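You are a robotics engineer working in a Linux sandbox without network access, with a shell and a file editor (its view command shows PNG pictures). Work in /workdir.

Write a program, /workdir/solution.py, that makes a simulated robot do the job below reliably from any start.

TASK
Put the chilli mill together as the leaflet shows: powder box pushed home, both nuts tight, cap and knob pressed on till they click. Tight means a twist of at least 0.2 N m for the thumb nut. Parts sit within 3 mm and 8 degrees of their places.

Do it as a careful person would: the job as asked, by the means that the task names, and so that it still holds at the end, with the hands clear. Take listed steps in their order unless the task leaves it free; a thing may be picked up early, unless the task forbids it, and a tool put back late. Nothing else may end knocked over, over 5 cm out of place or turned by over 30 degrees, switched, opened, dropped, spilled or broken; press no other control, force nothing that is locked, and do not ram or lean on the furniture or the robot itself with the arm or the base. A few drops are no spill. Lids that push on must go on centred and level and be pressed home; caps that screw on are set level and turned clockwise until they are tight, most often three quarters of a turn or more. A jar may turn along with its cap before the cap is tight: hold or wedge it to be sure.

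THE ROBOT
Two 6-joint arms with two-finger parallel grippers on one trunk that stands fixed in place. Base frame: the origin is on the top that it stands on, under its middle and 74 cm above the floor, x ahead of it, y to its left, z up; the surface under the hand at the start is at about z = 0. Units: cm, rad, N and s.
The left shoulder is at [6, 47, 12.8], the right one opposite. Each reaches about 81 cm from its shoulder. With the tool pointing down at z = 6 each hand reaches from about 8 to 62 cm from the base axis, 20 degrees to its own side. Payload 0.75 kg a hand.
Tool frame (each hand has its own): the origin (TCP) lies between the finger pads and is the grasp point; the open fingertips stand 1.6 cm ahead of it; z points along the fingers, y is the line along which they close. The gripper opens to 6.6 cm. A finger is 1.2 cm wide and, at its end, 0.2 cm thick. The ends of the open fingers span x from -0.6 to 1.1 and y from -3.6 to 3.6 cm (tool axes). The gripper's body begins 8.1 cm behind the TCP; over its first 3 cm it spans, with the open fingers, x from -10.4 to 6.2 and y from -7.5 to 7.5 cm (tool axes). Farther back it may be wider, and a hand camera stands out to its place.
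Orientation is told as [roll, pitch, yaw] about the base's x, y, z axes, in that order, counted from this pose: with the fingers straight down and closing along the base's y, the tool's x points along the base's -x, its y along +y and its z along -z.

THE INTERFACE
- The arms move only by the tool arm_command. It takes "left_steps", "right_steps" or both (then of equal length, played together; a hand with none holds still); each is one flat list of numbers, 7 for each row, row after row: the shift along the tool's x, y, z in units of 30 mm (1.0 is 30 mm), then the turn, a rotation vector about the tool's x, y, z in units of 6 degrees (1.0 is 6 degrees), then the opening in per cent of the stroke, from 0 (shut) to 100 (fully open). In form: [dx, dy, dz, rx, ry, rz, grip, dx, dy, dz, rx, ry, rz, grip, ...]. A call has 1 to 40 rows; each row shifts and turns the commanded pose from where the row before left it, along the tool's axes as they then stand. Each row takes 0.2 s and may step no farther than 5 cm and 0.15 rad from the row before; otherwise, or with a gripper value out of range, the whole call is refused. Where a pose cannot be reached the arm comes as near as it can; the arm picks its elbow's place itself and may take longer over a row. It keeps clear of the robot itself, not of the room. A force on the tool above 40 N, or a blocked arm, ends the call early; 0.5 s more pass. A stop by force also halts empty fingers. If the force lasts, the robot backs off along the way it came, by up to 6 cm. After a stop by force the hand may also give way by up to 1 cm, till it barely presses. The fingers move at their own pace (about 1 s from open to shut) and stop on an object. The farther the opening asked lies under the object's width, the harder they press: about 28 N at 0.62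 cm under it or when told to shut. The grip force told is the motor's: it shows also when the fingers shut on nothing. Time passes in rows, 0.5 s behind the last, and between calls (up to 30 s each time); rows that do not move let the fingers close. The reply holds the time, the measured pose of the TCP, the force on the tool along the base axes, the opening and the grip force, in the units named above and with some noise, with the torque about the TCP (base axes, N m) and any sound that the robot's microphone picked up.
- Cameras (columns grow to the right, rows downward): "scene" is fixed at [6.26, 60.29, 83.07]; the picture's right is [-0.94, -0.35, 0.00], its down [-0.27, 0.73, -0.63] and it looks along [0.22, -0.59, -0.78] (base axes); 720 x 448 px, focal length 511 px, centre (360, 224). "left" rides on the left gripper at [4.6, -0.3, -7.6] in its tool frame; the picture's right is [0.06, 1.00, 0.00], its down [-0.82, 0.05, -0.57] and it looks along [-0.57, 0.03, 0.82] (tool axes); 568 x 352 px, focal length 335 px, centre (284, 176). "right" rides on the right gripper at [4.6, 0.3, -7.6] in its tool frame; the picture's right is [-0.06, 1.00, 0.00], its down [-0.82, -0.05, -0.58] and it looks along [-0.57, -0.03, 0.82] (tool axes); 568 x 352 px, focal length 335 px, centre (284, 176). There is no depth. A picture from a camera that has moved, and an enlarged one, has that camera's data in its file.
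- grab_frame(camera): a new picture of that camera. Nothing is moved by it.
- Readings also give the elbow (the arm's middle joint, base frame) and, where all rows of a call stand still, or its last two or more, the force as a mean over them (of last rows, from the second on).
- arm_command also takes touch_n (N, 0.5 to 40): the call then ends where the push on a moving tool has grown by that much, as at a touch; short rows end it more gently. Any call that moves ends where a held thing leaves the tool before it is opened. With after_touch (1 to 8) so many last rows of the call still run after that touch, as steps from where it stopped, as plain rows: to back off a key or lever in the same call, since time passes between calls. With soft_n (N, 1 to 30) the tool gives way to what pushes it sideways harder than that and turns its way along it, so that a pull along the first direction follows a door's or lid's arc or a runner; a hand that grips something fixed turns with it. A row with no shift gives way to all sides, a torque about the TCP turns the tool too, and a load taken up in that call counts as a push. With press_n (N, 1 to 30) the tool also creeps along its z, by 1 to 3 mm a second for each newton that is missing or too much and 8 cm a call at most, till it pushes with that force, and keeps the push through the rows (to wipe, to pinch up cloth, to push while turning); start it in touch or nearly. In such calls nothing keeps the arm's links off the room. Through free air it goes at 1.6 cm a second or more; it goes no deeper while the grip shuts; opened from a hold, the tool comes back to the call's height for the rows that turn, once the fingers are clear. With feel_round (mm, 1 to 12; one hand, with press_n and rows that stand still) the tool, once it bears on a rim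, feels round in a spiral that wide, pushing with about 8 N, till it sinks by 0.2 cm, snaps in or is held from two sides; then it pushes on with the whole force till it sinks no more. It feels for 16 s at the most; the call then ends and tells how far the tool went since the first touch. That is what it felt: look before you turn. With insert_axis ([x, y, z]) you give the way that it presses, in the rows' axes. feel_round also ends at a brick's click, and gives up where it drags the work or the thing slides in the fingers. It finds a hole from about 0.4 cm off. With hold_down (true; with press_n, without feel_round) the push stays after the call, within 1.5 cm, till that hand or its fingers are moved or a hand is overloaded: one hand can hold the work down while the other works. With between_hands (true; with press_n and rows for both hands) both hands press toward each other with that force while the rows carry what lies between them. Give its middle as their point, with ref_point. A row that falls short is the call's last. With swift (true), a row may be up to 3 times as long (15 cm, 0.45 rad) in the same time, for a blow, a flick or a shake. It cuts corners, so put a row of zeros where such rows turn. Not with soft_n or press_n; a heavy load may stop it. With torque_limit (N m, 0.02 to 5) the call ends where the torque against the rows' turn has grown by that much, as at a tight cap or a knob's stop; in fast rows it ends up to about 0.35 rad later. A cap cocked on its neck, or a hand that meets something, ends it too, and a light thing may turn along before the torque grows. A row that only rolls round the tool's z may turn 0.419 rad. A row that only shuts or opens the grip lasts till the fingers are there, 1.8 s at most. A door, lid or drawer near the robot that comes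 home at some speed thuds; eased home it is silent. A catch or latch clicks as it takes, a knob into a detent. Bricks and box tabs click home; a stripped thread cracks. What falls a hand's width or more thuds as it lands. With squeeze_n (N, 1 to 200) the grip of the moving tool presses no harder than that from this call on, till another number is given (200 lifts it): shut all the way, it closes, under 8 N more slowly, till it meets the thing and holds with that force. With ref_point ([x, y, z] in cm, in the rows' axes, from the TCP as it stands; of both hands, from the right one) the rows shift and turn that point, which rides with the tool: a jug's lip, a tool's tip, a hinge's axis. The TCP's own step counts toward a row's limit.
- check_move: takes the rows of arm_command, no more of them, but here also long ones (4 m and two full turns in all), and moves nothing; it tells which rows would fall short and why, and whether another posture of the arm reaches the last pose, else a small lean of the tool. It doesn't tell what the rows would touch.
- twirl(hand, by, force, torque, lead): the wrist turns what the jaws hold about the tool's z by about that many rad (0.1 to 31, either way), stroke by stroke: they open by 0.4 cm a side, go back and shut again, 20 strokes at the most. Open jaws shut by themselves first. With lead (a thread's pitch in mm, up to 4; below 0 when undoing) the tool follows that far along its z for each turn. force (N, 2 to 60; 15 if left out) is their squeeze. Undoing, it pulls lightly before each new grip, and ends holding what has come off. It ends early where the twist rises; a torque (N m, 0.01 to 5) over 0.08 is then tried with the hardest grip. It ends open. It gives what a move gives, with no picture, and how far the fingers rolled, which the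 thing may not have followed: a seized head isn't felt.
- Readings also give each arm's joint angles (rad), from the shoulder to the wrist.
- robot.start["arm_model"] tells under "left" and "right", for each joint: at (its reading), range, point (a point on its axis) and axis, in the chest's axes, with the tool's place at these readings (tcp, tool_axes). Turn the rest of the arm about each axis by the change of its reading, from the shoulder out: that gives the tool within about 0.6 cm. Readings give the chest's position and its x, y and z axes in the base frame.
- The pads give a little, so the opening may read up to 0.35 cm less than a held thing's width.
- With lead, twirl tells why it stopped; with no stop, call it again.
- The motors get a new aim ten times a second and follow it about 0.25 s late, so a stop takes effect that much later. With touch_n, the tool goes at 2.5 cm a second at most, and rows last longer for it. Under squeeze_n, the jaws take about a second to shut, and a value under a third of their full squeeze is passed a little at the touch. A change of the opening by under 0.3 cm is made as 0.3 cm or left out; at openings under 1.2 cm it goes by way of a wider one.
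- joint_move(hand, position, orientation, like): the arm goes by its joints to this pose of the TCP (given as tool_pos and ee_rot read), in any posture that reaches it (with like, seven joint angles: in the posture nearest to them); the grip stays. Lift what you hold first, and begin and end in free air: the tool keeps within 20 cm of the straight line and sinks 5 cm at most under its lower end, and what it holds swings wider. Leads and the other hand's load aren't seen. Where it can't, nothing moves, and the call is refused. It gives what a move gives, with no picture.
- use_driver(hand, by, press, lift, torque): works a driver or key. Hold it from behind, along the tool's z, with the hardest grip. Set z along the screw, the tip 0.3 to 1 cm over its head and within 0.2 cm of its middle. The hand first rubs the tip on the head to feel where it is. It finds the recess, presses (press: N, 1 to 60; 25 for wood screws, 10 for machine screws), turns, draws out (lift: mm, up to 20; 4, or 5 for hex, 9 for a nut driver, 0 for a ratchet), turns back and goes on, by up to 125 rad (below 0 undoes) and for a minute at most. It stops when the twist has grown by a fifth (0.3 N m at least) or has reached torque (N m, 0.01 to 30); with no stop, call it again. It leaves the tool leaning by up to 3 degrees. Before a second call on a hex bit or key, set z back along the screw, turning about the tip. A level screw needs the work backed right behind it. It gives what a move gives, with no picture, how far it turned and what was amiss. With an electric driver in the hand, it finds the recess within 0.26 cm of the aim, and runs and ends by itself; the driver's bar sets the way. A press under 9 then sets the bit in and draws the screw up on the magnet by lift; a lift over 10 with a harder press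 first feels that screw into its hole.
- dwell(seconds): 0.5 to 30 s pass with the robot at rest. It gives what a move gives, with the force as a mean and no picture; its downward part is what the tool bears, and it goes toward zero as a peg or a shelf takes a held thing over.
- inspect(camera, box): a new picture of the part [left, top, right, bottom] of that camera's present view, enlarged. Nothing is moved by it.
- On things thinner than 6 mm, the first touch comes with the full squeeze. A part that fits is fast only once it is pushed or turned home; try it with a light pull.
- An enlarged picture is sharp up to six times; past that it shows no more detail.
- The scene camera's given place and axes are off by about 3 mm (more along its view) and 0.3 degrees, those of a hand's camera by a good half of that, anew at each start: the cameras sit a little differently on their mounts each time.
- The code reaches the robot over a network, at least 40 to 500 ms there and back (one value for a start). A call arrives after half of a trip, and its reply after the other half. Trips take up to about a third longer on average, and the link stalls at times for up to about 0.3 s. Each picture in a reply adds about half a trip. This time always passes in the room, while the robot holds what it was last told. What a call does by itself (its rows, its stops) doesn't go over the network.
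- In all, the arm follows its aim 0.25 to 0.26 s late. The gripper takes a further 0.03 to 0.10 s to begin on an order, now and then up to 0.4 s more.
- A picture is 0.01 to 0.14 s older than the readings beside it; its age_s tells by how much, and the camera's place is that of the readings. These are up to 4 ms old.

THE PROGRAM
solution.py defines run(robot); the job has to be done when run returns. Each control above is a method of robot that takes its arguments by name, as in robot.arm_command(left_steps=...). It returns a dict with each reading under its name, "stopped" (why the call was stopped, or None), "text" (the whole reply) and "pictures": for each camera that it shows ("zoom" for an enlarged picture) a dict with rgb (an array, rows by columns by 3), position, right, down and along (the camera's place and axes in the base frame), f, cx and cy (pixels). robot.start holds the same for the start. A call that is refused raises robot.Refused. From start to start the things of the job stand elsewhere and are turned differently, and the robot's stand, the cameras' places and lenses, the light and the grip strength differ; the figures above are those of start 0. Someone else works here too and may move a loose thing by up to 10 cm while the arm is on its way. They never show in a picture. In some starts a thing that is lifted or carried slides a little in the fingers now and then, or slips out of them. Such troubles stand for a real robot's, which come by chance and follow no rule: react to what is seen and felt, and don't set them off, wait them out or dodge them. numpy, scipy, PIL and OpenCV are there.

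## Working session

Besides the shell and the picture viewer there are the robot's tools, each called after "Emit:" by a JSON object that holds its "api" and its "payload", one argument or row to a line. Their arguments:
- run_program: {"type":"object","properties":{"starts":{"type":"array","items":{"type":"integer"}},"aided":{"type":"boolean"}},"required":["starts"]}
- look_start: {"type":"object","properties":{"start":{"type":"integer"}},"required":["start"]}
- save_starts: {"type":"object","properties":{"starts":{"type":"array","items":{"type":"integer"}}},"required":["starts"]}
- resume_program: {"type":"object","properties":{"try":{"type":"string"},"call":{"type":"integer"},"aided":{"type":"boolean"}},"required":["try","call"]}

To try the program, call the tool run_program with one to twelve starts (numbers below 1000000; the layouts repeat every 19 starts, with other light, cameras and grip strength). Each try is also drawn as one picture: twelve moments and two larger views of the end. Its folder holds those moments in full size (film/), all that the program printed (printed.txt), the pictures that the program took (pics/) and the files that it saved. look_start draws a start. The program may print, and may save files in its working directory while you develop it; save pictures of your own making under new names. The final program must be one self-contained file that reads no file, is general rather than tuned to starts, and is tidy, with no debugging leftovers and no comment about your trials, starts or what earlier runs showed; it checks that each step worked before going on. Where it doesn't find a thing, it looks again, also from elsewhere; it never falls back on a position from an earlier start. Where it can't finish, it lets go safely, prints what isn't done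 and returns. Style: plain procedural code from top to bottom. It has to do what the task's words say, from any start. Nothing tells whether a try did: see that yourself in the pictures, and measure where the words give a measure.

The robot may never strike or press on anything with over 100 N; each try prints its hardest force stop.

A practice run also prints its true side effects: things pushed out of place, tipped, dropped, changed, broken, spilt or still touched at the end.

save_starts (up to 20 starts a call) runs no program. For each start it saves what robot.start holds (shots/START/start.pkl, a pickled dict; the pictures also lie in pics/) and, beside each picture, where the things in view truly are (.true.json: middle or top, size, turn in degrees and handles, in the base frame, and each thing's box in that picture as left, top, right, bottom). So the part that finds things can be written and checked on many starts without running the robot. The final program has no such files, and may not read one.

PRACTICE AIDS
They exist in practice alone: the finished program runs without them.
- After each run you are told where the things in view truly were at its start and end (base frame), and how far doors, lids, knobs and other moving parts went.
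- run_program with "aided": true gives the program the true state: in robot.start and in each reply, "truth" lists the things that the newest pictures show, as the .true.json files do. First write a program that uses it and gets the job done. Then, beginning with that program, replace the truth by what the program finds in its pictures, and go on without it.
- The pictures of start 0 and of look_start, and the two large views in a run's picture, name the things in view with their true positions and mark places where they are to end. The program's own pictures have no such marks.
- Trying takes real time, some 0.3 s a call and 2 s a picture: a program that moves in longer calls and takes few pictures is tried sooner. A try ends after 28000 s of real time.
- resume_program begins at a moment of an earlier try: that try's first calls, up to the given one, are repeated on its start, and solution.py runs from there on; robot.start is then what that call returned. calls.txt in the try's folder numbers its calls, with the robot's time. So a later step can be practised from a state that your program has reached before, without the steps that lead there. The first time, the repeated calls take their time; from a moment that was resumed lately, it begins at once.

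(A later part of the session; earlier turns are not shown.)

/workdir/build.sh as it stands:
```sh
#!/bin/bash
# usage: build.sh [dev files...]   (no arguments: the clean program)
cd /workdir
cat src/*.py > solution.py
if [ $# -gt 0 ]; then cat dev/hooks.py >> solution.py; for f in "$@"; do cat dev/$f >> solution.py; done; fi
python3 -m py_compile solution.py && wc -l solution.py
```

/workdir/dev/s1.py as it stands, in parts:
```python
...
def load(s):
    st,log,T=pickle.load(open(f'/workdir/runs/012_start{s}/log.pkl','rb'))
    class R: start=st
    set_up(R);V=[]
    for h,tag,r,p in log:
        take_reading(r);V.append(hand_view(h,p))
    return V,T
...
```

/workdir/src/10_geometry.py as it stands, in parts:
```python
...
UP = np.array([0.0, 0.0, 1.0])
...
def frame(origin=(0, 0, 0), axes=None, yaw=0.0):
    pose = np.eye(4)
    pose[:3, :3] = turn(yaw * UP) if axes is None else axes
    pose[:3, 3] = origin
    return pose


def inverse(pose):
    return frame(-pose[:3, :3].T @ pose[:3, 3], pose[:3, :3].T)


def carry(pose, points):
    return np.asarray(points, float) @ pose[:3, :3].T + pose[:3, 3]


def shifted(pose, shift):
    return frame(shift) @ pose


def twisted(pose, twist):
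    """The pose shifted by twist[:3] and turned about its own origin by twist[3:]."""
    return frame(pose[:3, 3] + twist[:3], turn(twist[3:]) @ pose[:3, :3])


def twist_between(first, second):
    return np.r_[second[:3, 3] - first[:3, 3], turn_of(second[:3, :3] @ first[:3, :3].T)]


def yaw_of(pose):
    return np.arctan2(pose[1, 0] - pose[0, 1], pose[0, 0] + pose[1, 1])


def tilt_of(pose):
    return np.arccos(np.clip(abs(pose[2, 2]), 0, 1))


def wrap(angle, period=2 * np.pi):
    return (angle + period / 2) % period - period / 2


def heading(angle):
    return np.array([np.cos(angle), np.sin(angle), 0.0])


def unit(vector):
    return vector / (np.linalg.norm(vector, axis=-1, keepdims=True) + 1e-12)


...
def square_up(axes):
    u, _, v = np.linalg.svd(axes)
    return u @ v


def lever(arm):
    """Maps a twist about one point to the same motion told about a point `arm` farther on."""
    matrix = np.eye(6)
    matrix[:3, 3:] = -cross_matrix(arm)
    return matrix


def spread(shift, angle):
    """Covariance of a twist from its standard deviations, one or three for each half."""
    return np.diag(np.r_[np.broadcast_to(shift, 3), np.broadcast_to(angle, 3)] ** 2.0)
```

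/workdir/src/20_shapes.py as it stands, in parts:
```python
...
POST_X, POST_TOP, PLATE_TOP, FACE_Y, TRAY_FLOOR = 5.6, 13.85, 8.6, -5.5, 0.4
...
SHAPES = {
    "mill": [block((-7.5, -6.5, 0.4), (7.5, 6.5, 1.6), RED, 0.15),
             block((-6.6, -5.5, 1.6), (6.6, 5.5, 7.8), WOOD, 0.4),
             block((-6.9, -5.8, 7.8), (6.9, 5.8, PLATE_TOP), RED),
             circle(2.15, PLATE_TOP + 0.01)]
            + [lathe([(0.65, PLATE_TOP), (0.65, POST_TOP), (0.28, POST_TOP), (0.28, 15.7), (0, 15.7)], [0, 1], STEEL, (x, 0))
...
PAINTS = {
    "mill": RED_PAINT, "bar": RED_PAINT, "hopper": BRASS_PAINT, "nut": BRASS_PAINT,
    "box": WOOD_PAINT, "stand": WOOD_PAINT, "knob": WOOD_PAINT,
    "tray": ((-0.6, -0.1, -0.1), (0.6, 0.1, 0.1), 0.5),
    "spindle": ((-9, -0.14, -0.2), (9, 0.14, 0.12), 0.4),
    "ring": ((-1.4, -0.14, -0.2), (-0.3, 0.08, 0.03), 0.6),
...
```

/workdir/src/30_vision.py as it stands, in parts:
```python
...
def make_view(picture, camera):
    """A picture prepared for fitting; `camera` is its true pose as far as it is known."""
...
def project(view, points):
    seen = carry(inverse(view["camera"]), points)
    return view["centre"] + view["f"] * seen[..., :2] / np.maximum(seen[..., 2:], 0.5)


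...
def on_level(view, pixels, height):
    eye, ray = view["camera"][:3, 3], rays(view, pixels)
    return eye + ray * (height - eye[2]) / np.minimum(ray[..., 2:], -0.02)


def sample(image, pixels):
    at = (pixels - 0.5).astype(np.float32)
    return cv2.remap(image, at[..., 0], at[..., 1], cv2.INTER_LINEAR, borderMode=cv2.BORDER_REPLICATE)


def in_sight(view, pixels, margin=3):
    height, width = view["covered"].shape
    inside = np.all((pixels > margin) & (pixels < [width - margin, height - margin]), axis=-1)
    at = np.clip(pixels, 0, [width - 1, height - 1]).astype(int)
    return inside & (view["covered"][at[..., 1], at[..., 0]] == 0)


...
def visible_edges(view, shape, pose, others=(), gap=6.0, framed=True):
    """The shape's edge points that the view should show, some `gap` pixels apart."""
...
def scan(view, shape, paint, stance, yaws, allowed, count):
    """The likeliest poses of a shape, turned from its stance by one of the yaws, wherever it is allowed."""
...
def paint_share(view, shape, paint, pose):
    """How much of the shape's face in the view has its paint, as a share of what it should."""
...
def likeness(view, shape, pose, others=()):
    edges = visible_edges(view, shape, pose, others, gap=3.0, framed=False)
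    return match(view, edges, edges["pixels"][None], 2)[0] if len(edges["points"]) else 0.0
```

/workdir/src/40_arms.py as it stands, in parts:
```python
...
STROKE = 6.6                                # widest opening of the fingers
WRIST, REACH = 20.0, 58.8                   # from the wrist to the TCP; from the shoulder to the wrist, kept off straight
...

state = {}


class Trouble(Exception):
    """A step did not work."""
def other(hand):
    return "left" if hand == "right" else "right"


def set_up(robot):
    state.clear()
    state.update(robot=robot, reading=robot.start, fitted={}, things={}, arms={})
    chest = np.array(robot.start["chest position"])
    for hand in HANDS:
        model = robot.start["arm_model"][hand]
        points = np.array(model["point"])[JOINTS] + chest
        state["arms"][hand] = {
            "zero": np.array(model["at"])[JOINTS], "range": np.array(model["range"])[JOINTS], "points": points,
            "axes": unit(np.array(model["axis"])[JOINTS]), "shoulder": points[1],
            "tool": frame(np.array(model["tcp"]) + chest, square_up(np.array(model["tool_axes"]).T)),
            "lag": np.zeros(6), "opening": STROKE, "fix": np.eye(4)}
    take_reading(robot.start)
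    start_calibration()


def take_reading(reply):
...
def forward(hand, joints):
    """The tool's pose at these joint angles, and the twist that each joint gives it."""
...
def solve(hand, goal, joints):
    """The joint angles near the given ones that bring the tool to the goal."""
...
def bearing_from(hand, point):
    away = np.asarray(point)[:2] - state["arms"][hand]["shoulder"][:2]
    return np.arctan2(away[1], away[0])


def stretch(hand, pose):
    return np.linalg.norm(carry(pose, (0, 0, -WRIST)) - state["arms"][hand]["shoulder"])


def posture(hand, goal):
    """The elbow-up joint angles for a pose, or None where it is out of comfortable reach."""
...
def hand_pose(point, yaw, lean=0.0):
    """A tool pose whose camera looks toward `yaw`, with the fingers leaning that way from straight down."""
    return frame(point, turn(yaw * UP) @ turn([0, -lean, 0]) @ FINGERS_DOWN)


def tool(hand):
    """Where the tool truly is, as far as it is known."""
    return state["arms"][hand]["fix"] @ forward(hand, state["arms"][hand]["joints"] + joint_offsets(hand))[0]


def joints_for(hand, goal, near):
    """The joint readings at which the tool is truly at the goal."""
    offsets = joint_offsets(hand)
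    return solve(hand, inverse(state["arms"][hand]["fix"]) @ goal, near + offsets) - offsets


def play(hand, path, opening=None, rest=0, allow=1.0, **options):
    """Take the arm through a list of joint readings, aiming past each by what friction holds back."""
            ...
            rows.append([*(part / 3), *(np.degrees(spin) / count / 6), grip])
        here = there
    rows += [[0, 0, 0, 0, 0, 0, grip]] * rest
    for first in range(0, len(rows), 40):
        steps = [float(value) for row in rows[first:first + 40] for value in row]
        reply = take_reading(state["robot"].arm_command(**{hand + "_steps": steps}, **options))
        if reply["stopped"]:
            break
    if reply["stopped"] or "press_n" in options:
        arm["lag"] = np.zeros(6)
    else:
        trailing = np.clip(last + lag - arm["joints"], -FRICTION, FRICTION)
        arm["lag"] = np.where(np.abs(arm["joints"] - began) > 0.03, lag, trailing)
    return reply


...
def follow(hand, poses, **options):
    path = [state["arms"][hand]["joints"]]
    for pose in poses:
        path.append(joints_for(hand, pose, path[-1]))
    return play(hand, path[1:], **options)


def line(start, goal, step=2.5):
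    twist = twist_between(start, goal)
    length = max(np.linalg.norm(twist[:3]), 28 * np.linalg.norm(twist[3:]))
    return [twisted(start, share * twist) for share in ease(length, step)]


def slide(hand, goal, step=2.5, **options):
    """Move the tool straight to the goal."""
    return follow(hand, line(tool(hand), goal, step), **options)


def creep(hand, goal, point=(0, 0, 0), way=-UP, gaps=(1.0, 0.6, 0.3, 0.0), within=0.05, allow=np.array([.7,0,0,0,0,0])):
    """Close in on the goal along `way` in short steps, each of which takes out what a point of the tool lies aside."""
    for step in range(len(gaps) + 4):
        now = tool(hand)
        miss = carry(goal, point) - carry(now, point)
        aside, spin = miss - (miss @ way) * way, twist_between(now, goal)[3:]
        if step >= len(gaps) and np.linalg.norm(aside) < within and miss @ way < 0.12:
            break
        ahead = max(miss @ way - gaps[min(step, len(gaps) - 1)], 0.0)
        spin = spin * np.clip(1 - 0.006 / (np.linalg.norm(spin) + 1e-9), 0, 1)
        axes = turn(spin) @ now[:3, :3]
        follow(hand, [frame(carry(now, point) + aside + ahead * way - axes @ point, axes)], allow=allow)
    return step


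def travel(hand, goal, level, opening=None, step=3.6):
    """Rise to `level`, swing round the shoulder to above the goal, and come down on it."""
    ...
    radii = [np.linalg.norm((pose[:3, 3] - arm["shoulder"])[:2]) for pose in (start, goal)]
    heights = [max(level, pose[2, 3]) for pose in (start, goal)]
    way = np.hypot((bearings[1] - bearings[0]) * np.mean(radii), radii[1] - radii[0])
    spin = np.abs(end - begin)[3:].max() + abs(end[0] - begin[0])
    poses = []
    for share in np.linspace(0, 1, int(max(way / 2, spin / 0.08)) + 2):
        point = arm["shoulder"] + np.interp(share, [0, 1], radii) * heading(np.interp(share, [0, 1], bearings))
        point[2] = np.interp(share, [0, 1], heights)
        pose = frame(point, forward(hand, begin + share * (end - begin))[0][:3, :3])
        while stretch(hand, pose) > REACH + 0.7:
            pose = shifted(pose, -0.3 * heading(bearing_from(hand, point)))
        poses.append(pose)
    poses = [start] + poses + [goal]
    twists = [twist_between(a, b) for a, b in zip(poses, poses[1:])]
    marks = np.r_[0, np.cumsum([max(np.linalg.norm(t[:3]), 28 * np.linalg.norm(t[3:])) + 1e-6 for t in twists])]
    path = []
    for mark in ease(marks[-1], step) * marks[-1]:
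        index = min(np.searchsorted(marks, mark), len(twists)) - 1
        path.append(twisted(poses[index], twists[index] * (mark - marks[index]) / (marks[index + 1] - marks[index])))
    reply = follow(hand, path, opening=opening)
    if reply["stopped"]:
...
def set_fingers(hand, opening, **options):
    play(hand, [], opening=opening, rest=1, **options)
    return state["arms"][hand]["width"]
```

```bash
cd /workdir && python3 - <<'EOF'
s=open('src/40_arms.py').read()
s=s.replace(', "fix": np.eye(4)}',', "held": None,\n            "white": np.zeros(3)}')
s=s.replace('return state["arms"][hand]["fix"] @ forward(','return forward(')
s=s.replace('inverse(state["arms"][hand]["fix"]) @ goal','goal')
s=s.replace('within=0.05, allow=np.array([.7,0,0,0,0,0])):','within=0.05):')
s=s.replace('axes @ point, axes)], allow=allow)\n    return step','axes @ point, axes)], allow=FINE)')
s=s.replace('''
state = {}
''','''FINE = np.array([0.7, 0, 0, 0, 0, 0])                           # how much of that a small correction allows for

state = {}
''')
open('src/40_arms.py','w').write(s)
EOF
cat > src/50_calib.py <<'EOF'
# ---------------------------------------------------------------- calibration

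# The readings are off by an offset in each joint and in each hand camera's mount. A Kalman filter learns these,
# together with the mill's place (x, y, yaw), from every picture in which the mill is fitted.
SLOTS = {"left": 0, "right": 12, "mill": 24}


def start_calibration():
    arm = [0.02, 0.015, 0.015, 0.035, 0.035, 0.055] + [0.18] * 3 + [0.004] * 3
    state["mean"] = np.zeros(27)
    state["doubt"] = np.diag(np.array(arm * 2 + [10.0, 10.0, 1.0]) ** 2)


def joint_offsets(hand):
    return state["mean"][SLOTS[hand]:][:6]


def mill_place():
    x, y, yaw = state["mean"][SLOTS["mill"]:]
    return frame((x, y, 0), yaw=yaw)


def set_mill_place(pose, shift, angle):
    span = slice(SLOTS["mill"], None)
    state["mean"][span] = pose[0, 3], pose[1, 3], yaw_of(pose)
    state["doubt"][span, :] = state["doubt"][:, span] = 0
    state["doubt"][span, span] = np.diag([shift, shift, angle]) ** 2


def camera_in_tool(view):
    return twisted(view["mount"], state["mean"][SLOTS[view["hand"]] + 6:][:6])


def aim_view(view):
    """Set the view's camera by the present calibration; tells how it moves with the calibration's numbers."""
    hand = view["hand"]
    pose, motion = forward(hand, view["joints"] + joint_offsets(hand))
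    view.update(tool=pose, camera=pose @ camera_in_tool(view))
    rows = np.zeros((6, len(state["mean"])))
    rows[:, SLOTS[hand]:][:, :6] = lever(view["camera"][:3, 3] - pose[:3, 3]) @ motion
    rows[:, SLOTS[hand] + 6:][:, :6] = np.kron(np.eye(2), pose[:3, :3])
    return rows


def seeming_motion(view):
    """How the mill's seeming pose in the view depends on the calibration, and the doubt that is left beyond that."""
    reach = lever(mill_place()[:3, 3] - view["camera"][:3, 3])
    rows = -reach @ aim_view(view)
    rows[:, SLOTS["mill"]:] = np.eye(6)[:, [0, 1, 5]]
    return rows, reach @ spread(0.08, 0.004) @ reach.T


def learn(view, found):
    """Fold one fitted pose of the mill into the calibration, and tell that pose anew."""
    in_camera = inverse(view["camera"]) @ found["pose"]
    before = state["mean"].copy()
    for _ in range(3):
        rows, noise = seeming_motion(view)
        miss = twist_between(mill_place(), view["camera"] @ in_camera) + rows @ (state["mean"] - before)
        gain = state["doubt"] @ rows.T @ np.linalg.inv(rows @ state["doubt"] @ rows.T + noise + 2 * found["doubt"])
        state["mean"] = before + gain @ miss
    state["doubt"] = state["doubt"] - gain @ rows @ state["doubt"]
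    state["doubt"] = (state["doubt"] + state["doubt"].T) / 2
    aim_view(view)
    return view["camera"] @ in_camera


def look(hand, at=None, zoom=1.0):
    """A new view from a hand's camera, enlarged round the point `at` if asked."""
    if zoom > 1:
        whole = state["arms"][hand]["whole view"]
        whole["camera"] = tool(hand) @ camera_in_tool(whole)
        half = whole["centre"] / zoom
        middle = np.clip(project(whole, at), half, 2 * whole["centre"] - half)
        box = [float(value) for value in np.r_[middle - half, middle + half]]
        return hand_view(hand, state["robot"].inspect(camera=hand, box=box)["pictures"]["zoom"])
    return hand_view(hand, state["robot"].grab_frame(camera=hand)["pictures"][hand])


def hand_view(hand, picture):
    """A hand camera's picture prepared for fitting, with the fingers blanked out."""
    arm = state["arms"][hand]
    told = frame(picture["position"], square_up(np.stack([picture[key] for key in ("right", "down", "along")], 1)))
    view = make_view(picture, told)
    if "whole view" not in arm:
        mount = inverse(forward(hand, arm["joints"])[0]) @ told
        arm["whole view"] = {"hand": hand, "mount": mount, "f": view["f"], "centre": view["centre"]}
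    mount = arm["whole view"]["mount"]
    arm["joints"] = solve(hand, told @ inverse(mount), arm["joints"])
    view.update(hand=hand, mount=mount, joints=arm["joints"], white=arm["white"])
    aim_view(view)
    for side in (-1, 1):
        edge = side * (arm["width"] / 2 - 0.15)
        outline = [(1.15, edge, 1.55), (-0.25, edge, 1.5), (-1.6, edge, -4.8), (-1.6, edge + 12 * side, -4.8),
                   (-0.5, edge + 12 * side, 0.4)]
        cv2.fillPoly(view["covered"], [project(view, carry(view["tool"], outline)).round().astype(np.int32)], 1)
    return view


EOF
cat > src/60_finding.py <<'EOF'
# ---------------------------------------------------------------- finding things

SIDE = {"left": 1, "right": -1}
HIGH = 24.0                                 # at this height the empty fingers clear everything on the table

# How each thing is sought: the height of its foot, the yaws to try, and the least rating that counts as found.
SOUGHT = {
    "mill": (0.0, np.arange(18) * np.pi / 18, 1.1),
    "tray": (0.0, np.radians(np.arange(-12, 13, 4)), 1.3),
    "box": (TRAY_FLOOR, np.arange(24) * np.pi / 12, 1.0),
    "stand": (TRAY_FLOOR, np.arange(6) * np.pi / 12, 1.6),
    "ring": (TRAY_FLOOR, [0], 1.0),
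    "hopper": (TRAY_FLOOR, [0], 1.0),
    "bar": (1.0, np.arange(18) * np.pi / 18, 1.35),
    "nut": (TRAY_FLOOR, [0], 1.4),
    "spacer": (TRAY_FLOOR, [0], 1.0),
    "crank": (0.9, np.arange(24) * np.pi / 12, 1.1),
    "cap": (TRAY_FLOOR, [0], 0.5),
    "knob": (TRAY_FLOOR, [0], 1.8),
}


def kind_of(name):
    return name.split()[-1]


def on_bench(points):
    """Where loose things may lie: within reach, and short of the leaflet with its pictures of them."""
    x, y = points[..., 0], np.abs(points[..., 1])
    return (x > 4) & (y < 60) & (x < np.where(y > 24, 60, 50))


def clear_of_mill(points):
    return on_bench(points) & (np.abs(carry(inverse(mill_place()), points)[..., :2]) > (7.5, 6.5)).any(-1)


def park(hand):
    travel(hand, hand_pose((20, SIDE[hand] * 33, 27), 0.0), HIGH, opening=STROKE)


def lookout(hand, x, y):
    """Look down on the table round a point, from high up."""
    pose = hand_pose((x - 12, y, 30), 0.0)
    while posture(hand, pose) is None:
        shoulder = state["arms"][hand]["shoulder"]
        away = np.linalg.norm(pose[:2, 3] - shoulder[:2])
        pose = shifted(pose, np.sign(30 - away) * heading(bearing_from(hand, pose[:3, 3])))
        pose = hand_pose(pose[:3, 3], np.arctan2(y - pose[1, 3], x - pose[0, 3]))
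    travel(hand, pose, HIGH, opening=STROKE)
    return look(hand)


def learn_white(view):
    """Take the camera's colour cast from the tray that fills most of this view."""
    pixels = np.argwhere(view["covered"][::4, ::4] == 0)[:, ::-1] * 4
    spots = on_level(view, pixels, TRAY_FLOOR)
    column, row = pixels[(spots[:, 0] < 45) & (np.abs(np.abs(spots[:, 1]) - 28) < 17)].T
    tones = view["tones"][row, column]
    view["white"] = np.median(tones[tones[:, 0] > np.percentile(tones[:, 0], 90) - 0.35], axis=0)
    state["arms"][view["hand"]]["white"] = view["white"]


def rating(view, kind, found, others=()):
    shape = SHAPES[kind]
    return (likeness(view, shape, found["pose"], others) + found["share"]) * paint_share(view, shape, PAINTS[kind], found["pose"])


def pose_doubt(kind, shift, height, tilt=0.012):
    tilt = max(tilt, {"crank": 0.18, "bar": 0.03}.get(kind, 0.0))
    return spread((shift, shift, height), (tilt, tilt, 0.1 if len(SOUGHT[kind][1]) > 1 else 0.001))


def spot(view, kind, allowed=clear_of_mill, height=0.3, tilt=0.012):
    """The pose of the best thing of this kind in the view, or None."""
    level, yaws, best = SOUGHT[kind]
    pose = None
    for guess in scan(view, SHAPES[kind], PAINTS[kind], frame(level * UP), yaws, allowed, 4):
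        found = fit([view], SHAPES[kind], guess, pose_doubt(kind, 0.4 + height / 2, height, tilt))
        if rating(view, kind, found) > best:
            best, pose = rating(view, kind, found), found["pose"]
    return pose


def in_the_way(hand, mill, but=None):
    """The parts that may hide something from this hand's camera: those on the mill, and the one that it holds."""
    parts = [(SHAPES[kind_of(name)], mill @ seat) for name, seat in state["fitted"].items() if name != but]
    held = state["arms"][hand]["held"]
    if held and held["name"] != but:
        parts.append((SHAPES[kind_of(held["name"])], tool(hand) @ held["pose"]))
    return parts


def sight_mill(view, learning=True):
    """The mill's pose as this view shows it, or None. It is sought farther off if it isn't where it was."""
    for moved in (False, True):
        if moved:
            pose = spot(view, "mill", on_bench, 1.0, 0.04)
            if pose is None:
                return None
            known = mill_place()
            pose = pose @ frame(yaw=np.pi * (abs(wrap(yaw_of(pose) - yaw_of(known))) > np.pi / 2))
            set_mill_place(pose, 1.0, 0.05)
        rows, noise = seeming_motion(view)
        others = in_the_way(view["hand"], mill_place())
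        found = fit([view], SHAPES["mill"], mill_place(), rows @ state["doubt"] @ rows.T + 2 * noise, others)
        if found["share"] > 0.55 and found["count"] > 20:
            return learn(view, found) if learning else found["pose"]
    set_mill_place(known, 1.0, 0.05)
    return None


def view_mill(hand, yaw):
    """Look at the mill with the camera facing about that way; tells the view and the mill's pose in it."""
    centre = mill_place()[:3, 3]
    inward = -heading(bearing_from(hand, centre))
    for lean, back, nearer in [(lean, back, nearer) for nearer in range(0, 16, 3) for lean, back in ((0, 7), (0.25, 11), (0.45, 16))]:
        pose = hand_pose(centre + (24 - 6 * lean) * UP - back * heading(yaw) + nearer * inward, yaw, lean)
        if posture(hand, pose) is not None and pose[0, 3] > 9:
            travel(hand, pose, HIGH)
            view = look(hand)
            return view, sight_mill(view)
    return None, None


def label_shows(view, mill):
    """Whether the face at the mill's -y bears the light label; None if the view doesn't show that face."""
    across, up = np.meshgrid(np.linspace(-1, 1, 16), np.linspace(0, 1, 4))
    lightness = []
    for x, z, percentile in ((3.2 * across, 5.6 + up, 70), (4.2 * np.sign(across) + 1.8 * across, 3 + 3 * up, 50)):
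        points = carry(mill, np.dstack([x, 0 * x + FACE_Y, z]).reshape(-1, 3))
        pixels = project(view, points)
        seen = in_sight(view, pixels)
        if unit(points.mean(0) - view["camera"][:3, 3]) @ mill[:3, 1] < 0.3 or seen.mean() < 0.35:
            return None
        lightness.append(np.percentile(sample(view["tones"], pixels[None, seen])[0, :, 0], percentile))
    return bool(lightness[0] - lightness[1] > 0.47)


def study_mill(hand):
    """Find the mill, calibrate this hand on it from several sides, and tell its front from its back if they show."""
    for x, y in ((32, 3 * SIDE[hand]), (36, -6 * SIDE[hand]), (22, 0), (32, 12 * SIDE[hand]), (44, 0)):
        if sight_mill(lookout(hand, x, y)) is not None:
            break
    else:
        raise Trouble("the mill was not found")
    toward = bearing_from(hand, mill_place()[:3, 3]) + 0.5 * SIDE[hand]
    square = toward + np.clip(wrap(yaw_of(mill_place()) + np.pi / 2 - toward, np.pi), -1.0, 1.0)
    for yaw in (square, square + (0.9 if square < toward else -0.9)):
        view, mill = view_mill(hand, yaw)
        for half_turn in (0, np.pi) if mill is not None else ():
            label = label_shows(view, mill @ frame(yaw=half_turn))
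            if label is not None and "front known" not in state:
                state["mean"][-1] += half_turn + np.pi * (not label)
                state["front known"] = True


def study_tray(hand):
    """Find the hand's tray and keep a view that is centred on it."""
    for x, y in ((33, mill_place()[1, 3] + 29 * SIDE[hand]), (33, 22 * SIDE[hand]), (33, 36 * SIDE[hand])):
        view = lookout(hand, x, y)
        tray = spot(view, "tray", lambda points: SIDE[hand] * points[:, 1] > 8)
        if tray is not None:
            state["things"][hand + " tray"] = tray
            return
    raise Trouble("the %s tray was not found" % hand)


def survey():
    for hand in HANDS:
        hand_view(hand, state["robot"].start["pictures"][hand])
    set_mill_place(frame((32, 0, 0)), 0.1, 0.01)
    for hand in HANDS[::-1]:
        learn_white(lookout(hand, 32, 32 * SIDE[hand]))
    for hand in HANDS:
        study_mill(hand)
        study_tray(hand)
    if "front known" not in state:
        raise Trouble("the mill's front was not told from its back")


EOF
cat > src/65_mill.py <<'EOF'
# ---------------------------------------------------------------- bringing the mill within reach of both hands

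WORK_YAW = np.radians(170)                  # the front faces the left arm and the posts stand abreast of the right one


def room_for_mill(mill):
    """The least gap between the mill's foot and a tray."""
    along = np.linspace(-1, 1, 15)
    outline = np.vstack([np.c_[7.5 * along, 0 * along + 6.5 * side, 0 * along] for side in (-1, 1)])
    return min((np.abs(carry(inverse(state["things"][hand + " tray"]) @ mill, outline)[:, :2]) - (14, 15.5)).max(1).min()
               for hand in HANDS)


def workplace():
    def cost(mill):
        left, right = (np.linalg.norm((mill[:3, 3] - state["arms"][hand]["shoulder"])[:2]) for hand in HANDS)
        return max(left, right + 1) + 0.4 * abs(mill[0, 3] - 19.5) + 5 * max(0, 1.2 - room_for_mill(mill))

    return min((frame((x, y, 0), yaw=WORK_YAW) for x in np.arange(18, 21.1, 0.5) for y in np.arange(-10, 10, 0.25)), key=cost)


def legs(mill, goal):
    """The mill's way to the goal in short legs. It turns midway between the trays, where it has room."""
    middle = np.mean([state["things"][hand + " tray"][1, 3] for hand in HANDS])
    poses = []
    while len(poses) < 30:
        spin = wrap(yaw_of(goal) - yaw_of(mill))
        shift = (goal[:3, 3] if abs(spin) < 0.35 else np.array([22.0, middle, 0])) - mill[:3, 3]
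        if abs(spin) < 0.07 and np.all(np.abs(shift[:2]) < (1.0, 0.6)):
            break
        mill = frame(mill[:3, 3] + np.clip(shift, (-2.5, -1.5, 0), (2.5, 1.5, 0)), yaw=yaw_of(mill) + np.clip(spin, -0.28, 0.28))
        poses.append(mill)
    return poses


def legs_within_reach(hand, grip, poses):
    """How many of the mill's poses the hand can follow in this grip, and the longest stretch among them."""
    last, longest = None, 0.0
    for count, mill in enumerate(poses):
        joints = posture(hand, mill @ grip)
        if joints is None or abs(joints[5]) > 2.6 or last is not None and abs(joints[5] - last[5]) > 1:
            return count, -longest
        last, longest = joints, max(longest, stretch(hand, mill @ grip))
    return len(poses), -longest


def take_mill(goal):
    """Pinch the top plate between its outer edge and its hole, with the hand that can take it farthest."""
    way = [mill_place()] + legs(mill_place(), goal)
    grips = [(hand, hand_pose((0, side * 3.95, 8.7), yaw) @ frame((-0.2, 0, 0)))
             for hand in HANDS for side in (-1, 1) for yaw in (0, np.pi)]
    hand, grip = max(grips, key=lambda choice: legs_within_reach(*choice, way))
    if legs_within_reach(hand, grip, way)[0] < 2:
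        raise Trouble("the mill is out of reach")
    if np.linalg.norm(tool(other(hand))[:2, 3] - mill_place()[:2, 3]) < 24:
        park(other(hand))
    travel(hand, within_reach(hand, shifted(mill_place() @ grip, 10 * UP)), HIGH - 3, opening=STROKE)
    mill = sight_mill(look(hand))
    if mill is None or np.linalg.norm(mill[:2, 3] - way[0][:2, 3]) > 1.5:
        return None
    slide(hand, shifted(mill @ grip, 3.5 * UP), opening=5.2)
    mill = sight_mill(look(hand))
    if mill is None:
        return None
    creep(hand, shifted(mill @ grip, 1.6 * UP), gaps=(0.8, 0.0), within=0.1)
    slide(hand, mill @ grip, step=0.5, allow=0, touch_n=8)
    if 3.2 < set_fingers(hand, 0, squeeze_n=200) < 5.0:
        return hand
    let_go(hand, 5.2, 10 * UP)
    return None


def drag_mill(hand, goal):
    """Lead the pinched mill leg by leg, looking after each, for as long as the hand can follow."""
    for _ in range(24):
        mill, start = mill_place(), tool(hand)
        way = legs(mill, goal)
        grip = inverse(mill) @ start
        level = frame((*grip[:2, 3], 8.7), square_up(grip[:3, :3] * [[1, 1, 0], [1, 1, 0], [0, 0, 1]]))
        if not way or legs_within_reach(hand, level, [mill, way[0]])[0] < 2:
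            return
        reply = follow(hand, line(start, way[0] @ level, 1.0), rest=2, allow=0.5)
        set_mill_place(tool(hand) @ inverse(grip), 0.7, 0.07)
        mill = sight_mill(look(hand), learning=False)
        if mill is None:
            return
        set_mill_place(mill, 0.7, 0.07)
        if reply["stopped"] or state["arms"][hand]["width"] < 3.0:
            return


def place_mill():
    goal = workplace()
    for _ in range(7):
        miss = twist_between(mill_place(), goal)
        if abs(miss[0]) < 1.6 and abs(miss[1]) < 1.0 and abs(miss[5]) < 0.14:
            return
        hand = take_mill(goal)
        if hand:
            drag_mill(hand, goal)
            let_go(hand, 5.2, 10 * UP)
            set_mill_place(mill_place(), 0.7, 0.07)
        if not hand or sight_mill(look(hand)) is None:
            hand = min(HANDS, key=lambda hand: np.linalg.norm(tool(hand)[:2, 3] - mill_place()[:2, 3]))
            study_mill(hand)
    raise Trouble("the mill could not be brought within reach of both hands")


EOF
python3 - <<'EOF'
s=open('/workdir/src/40_arms.py').read()
s+='''def within_reach(hand, pose):
    """The pose, drawn in toward the shoulder as far as it has to be."""
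    while stretch(hand, pose) > REACH - 0.1:
        pose = shifted(pose, -0.3 * heading(bearing_from(hand, pose[:3, 3])))
    return pose


def relax(hand):
    """Give way to whatever pushes on the tool."""
    play(hand, [], rest=5, soft_n=1)


def let_go(hand, opening, away):
    """Open the fingers without a jerk and draw the hand off."""
    relax(hand)
    set_fingers(hand, opening)
    state["arms"][hand]["held"] = None
    slide(hand, within_reach(hand, shifted(tool(hand), away)), step=2.0)


'''
s=s.replace('''        pose = frame(point, forward(hand, begin + share * (end - begin))[0][:3, :3])
        while stretch(hand, pose) > REACH + 0.7:
            pose = shifted(pose, -0.3 * heading(bearing_from(hand, point)))
        poses.append(pose)
''','''        poses.append(within_reach(hand, frame(point, forward(hand, begin + share * (end - begin))[0][:3, :3])))
''')
s=s.replace('if reply["stopped"] or "press_n" in options:','if reply["stopped"] or "press_n" in options or "soft_n" in options:')
open('/workdir/src/40_arms.py','w').write(s)
EOF
cat > dev/hooks.py <<'EOF'

# ================= development hooks =================
import pickle, time, traceback, os
np.set_printoptions(precision=2,suppress=True,linewidth=200)
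LOG=open('log.txt','a'); _t0=time.time(); _n=[0]
def note(*a):
    print('%4d %5.0f'%(_n[0],state['reading']['clock'] if state else 0),*a,file=LOG,flush=True)
def show(T):
    if T is None: return 'None'
    if T[2,2]<0: return '<%.2f %.2f %.2f y%.1f t%.1f>'%(*T[:3,3],np.degrees(np.arctan2(-T[0,1],T[1,1])),np.degrees(tilt_of(T)))
    return '(%.2f %.2f %.2f y%.1f t%.1f)'%(*T[:3,3],np.degrees(yaw_of(T)),np.degrees(tilt_of(T)))
def overlay(view,items,gap=4):
    im=np.ascontiguousarray(view['rgb'][...,::-1]).copy()
    cs,_=cv2.findContours(view['covered'],cv2.RETR_LIST,cv2.CHAIN_APPROX_SIMPLE);cv2.drawContours(im,cs,-1,(255,100,0),1)
    for i,(sh,T,oth) in enumerate(items):
        e=visible_edges(view,sh,T,oth,gap=gap)
        for a in e['pixels']: im[int(a[1]),int(a[0])]=[(0,255,0),(255,255,0),(255,0,255),(0,255,255)][i%4]
    return im
TRUTH={};NUTS=[]
NAMES={'mill':'chilli mill','box':'powder box','spindle':'burr spindle','ring':'ring burr','hopper':'brass hopper','bar':'red bridge bar','nut':'thumb nut','spacer':'white spacer','crank':'black crank','cap':'domed cap','knob':'wooden crank knob','stand':'burr spindle'}
class Spy:
    def __init__(s,r): s.r=r; s.start=r.start; s.Refused=r.Refused; s.keep(r.start)
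    def keep(s,o):
        n=[t for t in o.get('truth',[]) if t['name']=='thumb nut']
        if n: NUTS[:]=n
        for t in o.get('truth',[]): TRUTH[t['name']]=dict(t,n=_n[0])
    def __getattr__(s,k):
        def f(**a):
            _n[0]+=1
            o=getattr(s.r,k)(**a); s.keep(o)
            ex=[l[:170].replace('the commanded pose','cp').replace('the force on the tool','force') for l in o['text'].split('\n') if l and not l.startswith(('clock','left_','right_','chest','taken','left joints','right joints')) and 'times; it has' not in l]
            if o['stopped'] or ex: note('   !',k,{x:(np.round(y,2).tolist() if not isinstance(y,str) else y) for x,y in a.items() if 'steps' not in x},ex or o['stopped'])
            return o
        return f
def truth(n):
    n=kind_of(n);t=TRUTH.get(NAMES.get(n,n))
    if n=='nut': return [(t['centre'],t['yaw'],t['tilt']) for t in NUTS]
    return t and (t['centre'],t['yaw'],t['tilt'],t['foot_top_z'],'@%d'%t['n'])
def rel(n):
    m=TRUTH.get('chilli mill');n=kind_of(n)
    ts=NUTS if n=='nut' else [TRUTH.get(NAMES[n])]
    if not m or not ts or not ts[0]: return ''
    M=inverse(frame(m['centre'][:2]+[0],yaw=np.radians(m['yaw'])))
    return 'REL '+' '.join('%s y%d t%d z%s'%(carry(M,t['centre'])[:2],wrap(t['yaw']-m['yaw'],360),t['tilt'],t['foot_top_z']) for t in ts)
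_fit=fit;_hv=hand_view;LAST=[None]
def flush():
    v=LAST[0]
    if v is not None:
        cv2.imwrite('o%04d.jpg'%v['n'],overlay(dict(v,camera=np.eye(4)),v['items'][-4:]),[1,92])
def hand_view(h,p):
    flush();v=_hv(h,p);v['n']=_n[0];v['items']=[];LAST[0]=v
    pickle.dump(({k:v[k] for k in ('camera','tool','hand','white','covered')},{k:p[k] for k in ('rgb','f','cx','cy')},dict(TRUTH),state['arms'][h]['held'],dict(state['fitted']),mill_place(),state['arms'][h]['width']),open('v%04d.pkl'%_n[0],'wb'))
    return v
def fit(views,shape,guess,doubt,others=(),wide=True):
    f=_fit(views,shape,guess,doubt,others,wide);v=views[0];C=inverse(v['camera'])
    v['items']=[i for i in v['items'] if i[0] is not shape]+[(shape,C@f['pose'],[(s,C@T) for s,T in others])]
    f['moved']=twist_between(guess,f['pose']);v['last']=f
    return f
_sm=sight_mill
def sight_mill(view,learning=True):
    p=_sm(view,learning);f=view.get('last')
    note('  mill',view['hand'][0],'%.2f %d'%(f['share'],f['count']),f['moved'][:3],show(p),TRUTH and truth('mill')[:2] if 'chilli mill' in TRUTH else '',*([] if learning else [state['reading'][view['hand']+k] for k in ('_force','_moment','_width')]))
    return p
def save(tag):
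    keep={k:v for k,v in state.items() if k not in('robot','reading')}
    pickle.dump((keep,_n[0],TRUTH),open('state_%s.pkl'%tag,'wb'));note('SAVED',tag)
def restore(robot,path):
    keep,n,T=pickle.load(open(path,'rb'));state.clear();state.update(keep,robot=robot);_n[0]=n;TRUTH.update(T);take_reading(robot.start)
EOF
cat > dev/t1.py <<'EOF'
def run(robot):
    robot=Spy(robot);set_up(robot)
    try:
        survey();note('goal',show(workplace()),show(mill_place()),truth('mill'));save('survey')
        place_mill();note('done',show(mill_place()),truth('mill'));save('mill')
    except Exception: note(traceback.format_exc())
    flush()
EOF
./build.sh t1.py
```

```text
1222 solution.py
```

Emit:
{"api": "run_program", "payload": {
  "starts": [29,26],
  "aided": true
}}

```text
start 29: the program ran to its end; ended at 100 s after 69 calls; force stops 0; side effects: none; picture: runs/013_start29/film.png
truly, at the start (base frame, cm): chilli mill middle [31.2, 9.6, 7.9], turned -27.0 degrees; powder box middle [24.2, 30.3, 2.4], turned -93.0 degrees; burr spindle middle [38.2, 26.9, 7.5], turned -93.0 degrees; ring burr middle [24.1, 42.3, 1.5], turned -93.0 degrees; brass hopper middle [36.5, 40.0, 2.8], turned -93.0 degrees; red bridge bar middle [40.0, -16.0, 1.6], turned -90.0 degrees; white spacer middle [24.0, -24.0, 1.4], turned -90.0 degrees; black crank middle [40.4, -34.4, 1.8], turned 171.0 degrees; thumb nut middle [24.0, -11.0, 1.1], turned -90.0 degrees; thumb nut middle [24.0, -17.5, 1.1], turned -90.0 degrees; domed cap middle [24.0, -30.0, 1.4], turned -90.0 degrees; wooden crank knob middle [33.5, -29.0, 2.2], turned -90.0 degrees; crank tray middle [31.5, -21.0, 0.7], turned -90.0 degrees; leaflet middle [58.6, 8.0, 13.3], turned -91.0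 degrees; burr tray middle [30.8, 37.4, 1.2], turned -93.0 degrees
truly, at the end (base frame, cm): chilli mill middle [18.6, 3.1, 7.9], turned 166.0 degrees; powder box middle [24.2, 30.3, 2.4], turned -93.0 degrees; burr spindle middle [38.2, 26.9, 7.5], turned -93.0 degrees; ring burr middle [24.1, 42.3, 1.5], turned -93.0 degrees; brass hopper middle [36.5, 40.0, 2.8], turned -93.0 degrees; red bridge bar middle [40.0, -16.0, 1.6], turned -90.0 degrees; white spacer middle [24.0, -24.0, 1.4], turned -90.0 degrees; black crank middle [40.4, -34.4, 1.8], turned 171.0 degrees; thumb nut middle [24.0, -11.0, 1.1], turned -90.0 degrees; thumb nut middle [24.0, -17.5, 1.1], turned -90.0 degrees; domed cap middle [24.0, -30.0, 1.4], turned -90.0 degrees; wooden crank knob middle [33.5, -29.0, 2.2], turned -90.0 degrees; crank tray middle [31.5, -21.0, 0.7], turned -90.0 degrees; burr tray middle [30.8, 37.4, 1.2], turned -93.0 degrees; leaflet middle [58.6, 8.0, 13.3], turned -91.0 degrees
solution.py:341: RuntimeWarning: invalid value encountered in subtract
  weights = weights * np.where((which[0] == which[1]) & (np.abs(np.nan_to_num(far[0] - far[1])) < 0.5), 0.6, 1.0)

start 26: the program ran to its end; ended at 102 s after 70 calls; force stops 1, the hardest at 40 N; side effects: none; picture: runs/013_start26/film.png
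truly, at the start (base frame, cm): chilli mill middle [36.8, -6.8, 7.9], turned -92.0 degrees; powder box middle [31.2, 12.2, 2.4], turned -90.0 degrees; burr spindle middle [45.3, 9.9, 7.5], turned -90.0 degrees; ring burr middle [30.2, 24.2, 1.5], turned -90.0 degrees; brass hopper middle [42.7, 22.8, 2.8], turned -90.0 degrees; red bridge bar middle [45.0, -31.0, 1.6], turned -90.0 degrees; white spacer middle [29.0, -39.0, 1.4], turned -90.0 degrees; black crank middle [48.3, -46.5, 2.5], turned 1.0 degrees; thumb nut middle [29.0, -26.0, 1.1], turned -90.0 degrees; thumb nut middle [29.0, -32.5, 1.1], turned -90.0 degrees; domed cap middle [29.0, -45.0, 1.4], turned -90.0 degrees; wooden crank knob middle [38.5, -44.0, 2.2], turned -90.0 degrees; crank tray middle [36.5, -36.0, 0.7], turned -90.0 degrees; burr tray middle [37.2, 19.8, 1.2], turned -90.0 degrees
truly, at the end (base frame, cm): chilli mill middle [17.4, -2.5, 7.9], turned 170.0 degrees; powder box middle [31.2, 12.2, 2.4], turned -90.0 degrees; burr spindle middle [45.3, 9.9, 7.5], turned -90.0 degrees; ring burr middle [30.2, 24.2, 1.5], turned -90.0 degrees; brass hopper middle [42.7, 22.8, 2.8], turned -90.0 degrees; red bridge bar middle [45.0, -31.0, 1.6], turned -90.0 degrees; white spacer middle [29.0, -39.0, 1.4], turned -90.0 degrees; black crank middle [48.3, -46.5, 2.5], turned 1.0 degrees; thumb nut middle [29.0, -32.5, 1.1], turned -90.0 degrees; wooden crank knob middle [38.5, -44.0, 2.2], turned -90.0 degrees; burr tray middle [37.2, 19.8, 1.2], turned -90.0 degrees; crank tray middle [36.5, -36.0, 0.7], turned -90.0 degrees
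solution.py:341: RuntimeWarning: invalid value encountered in subtract
  weights = weights * np.where((which[0] == which[1]) & (np.abs(np.nan_to_num(far[0] - far[1])) < 0.5), 0.6, 1.0)
```

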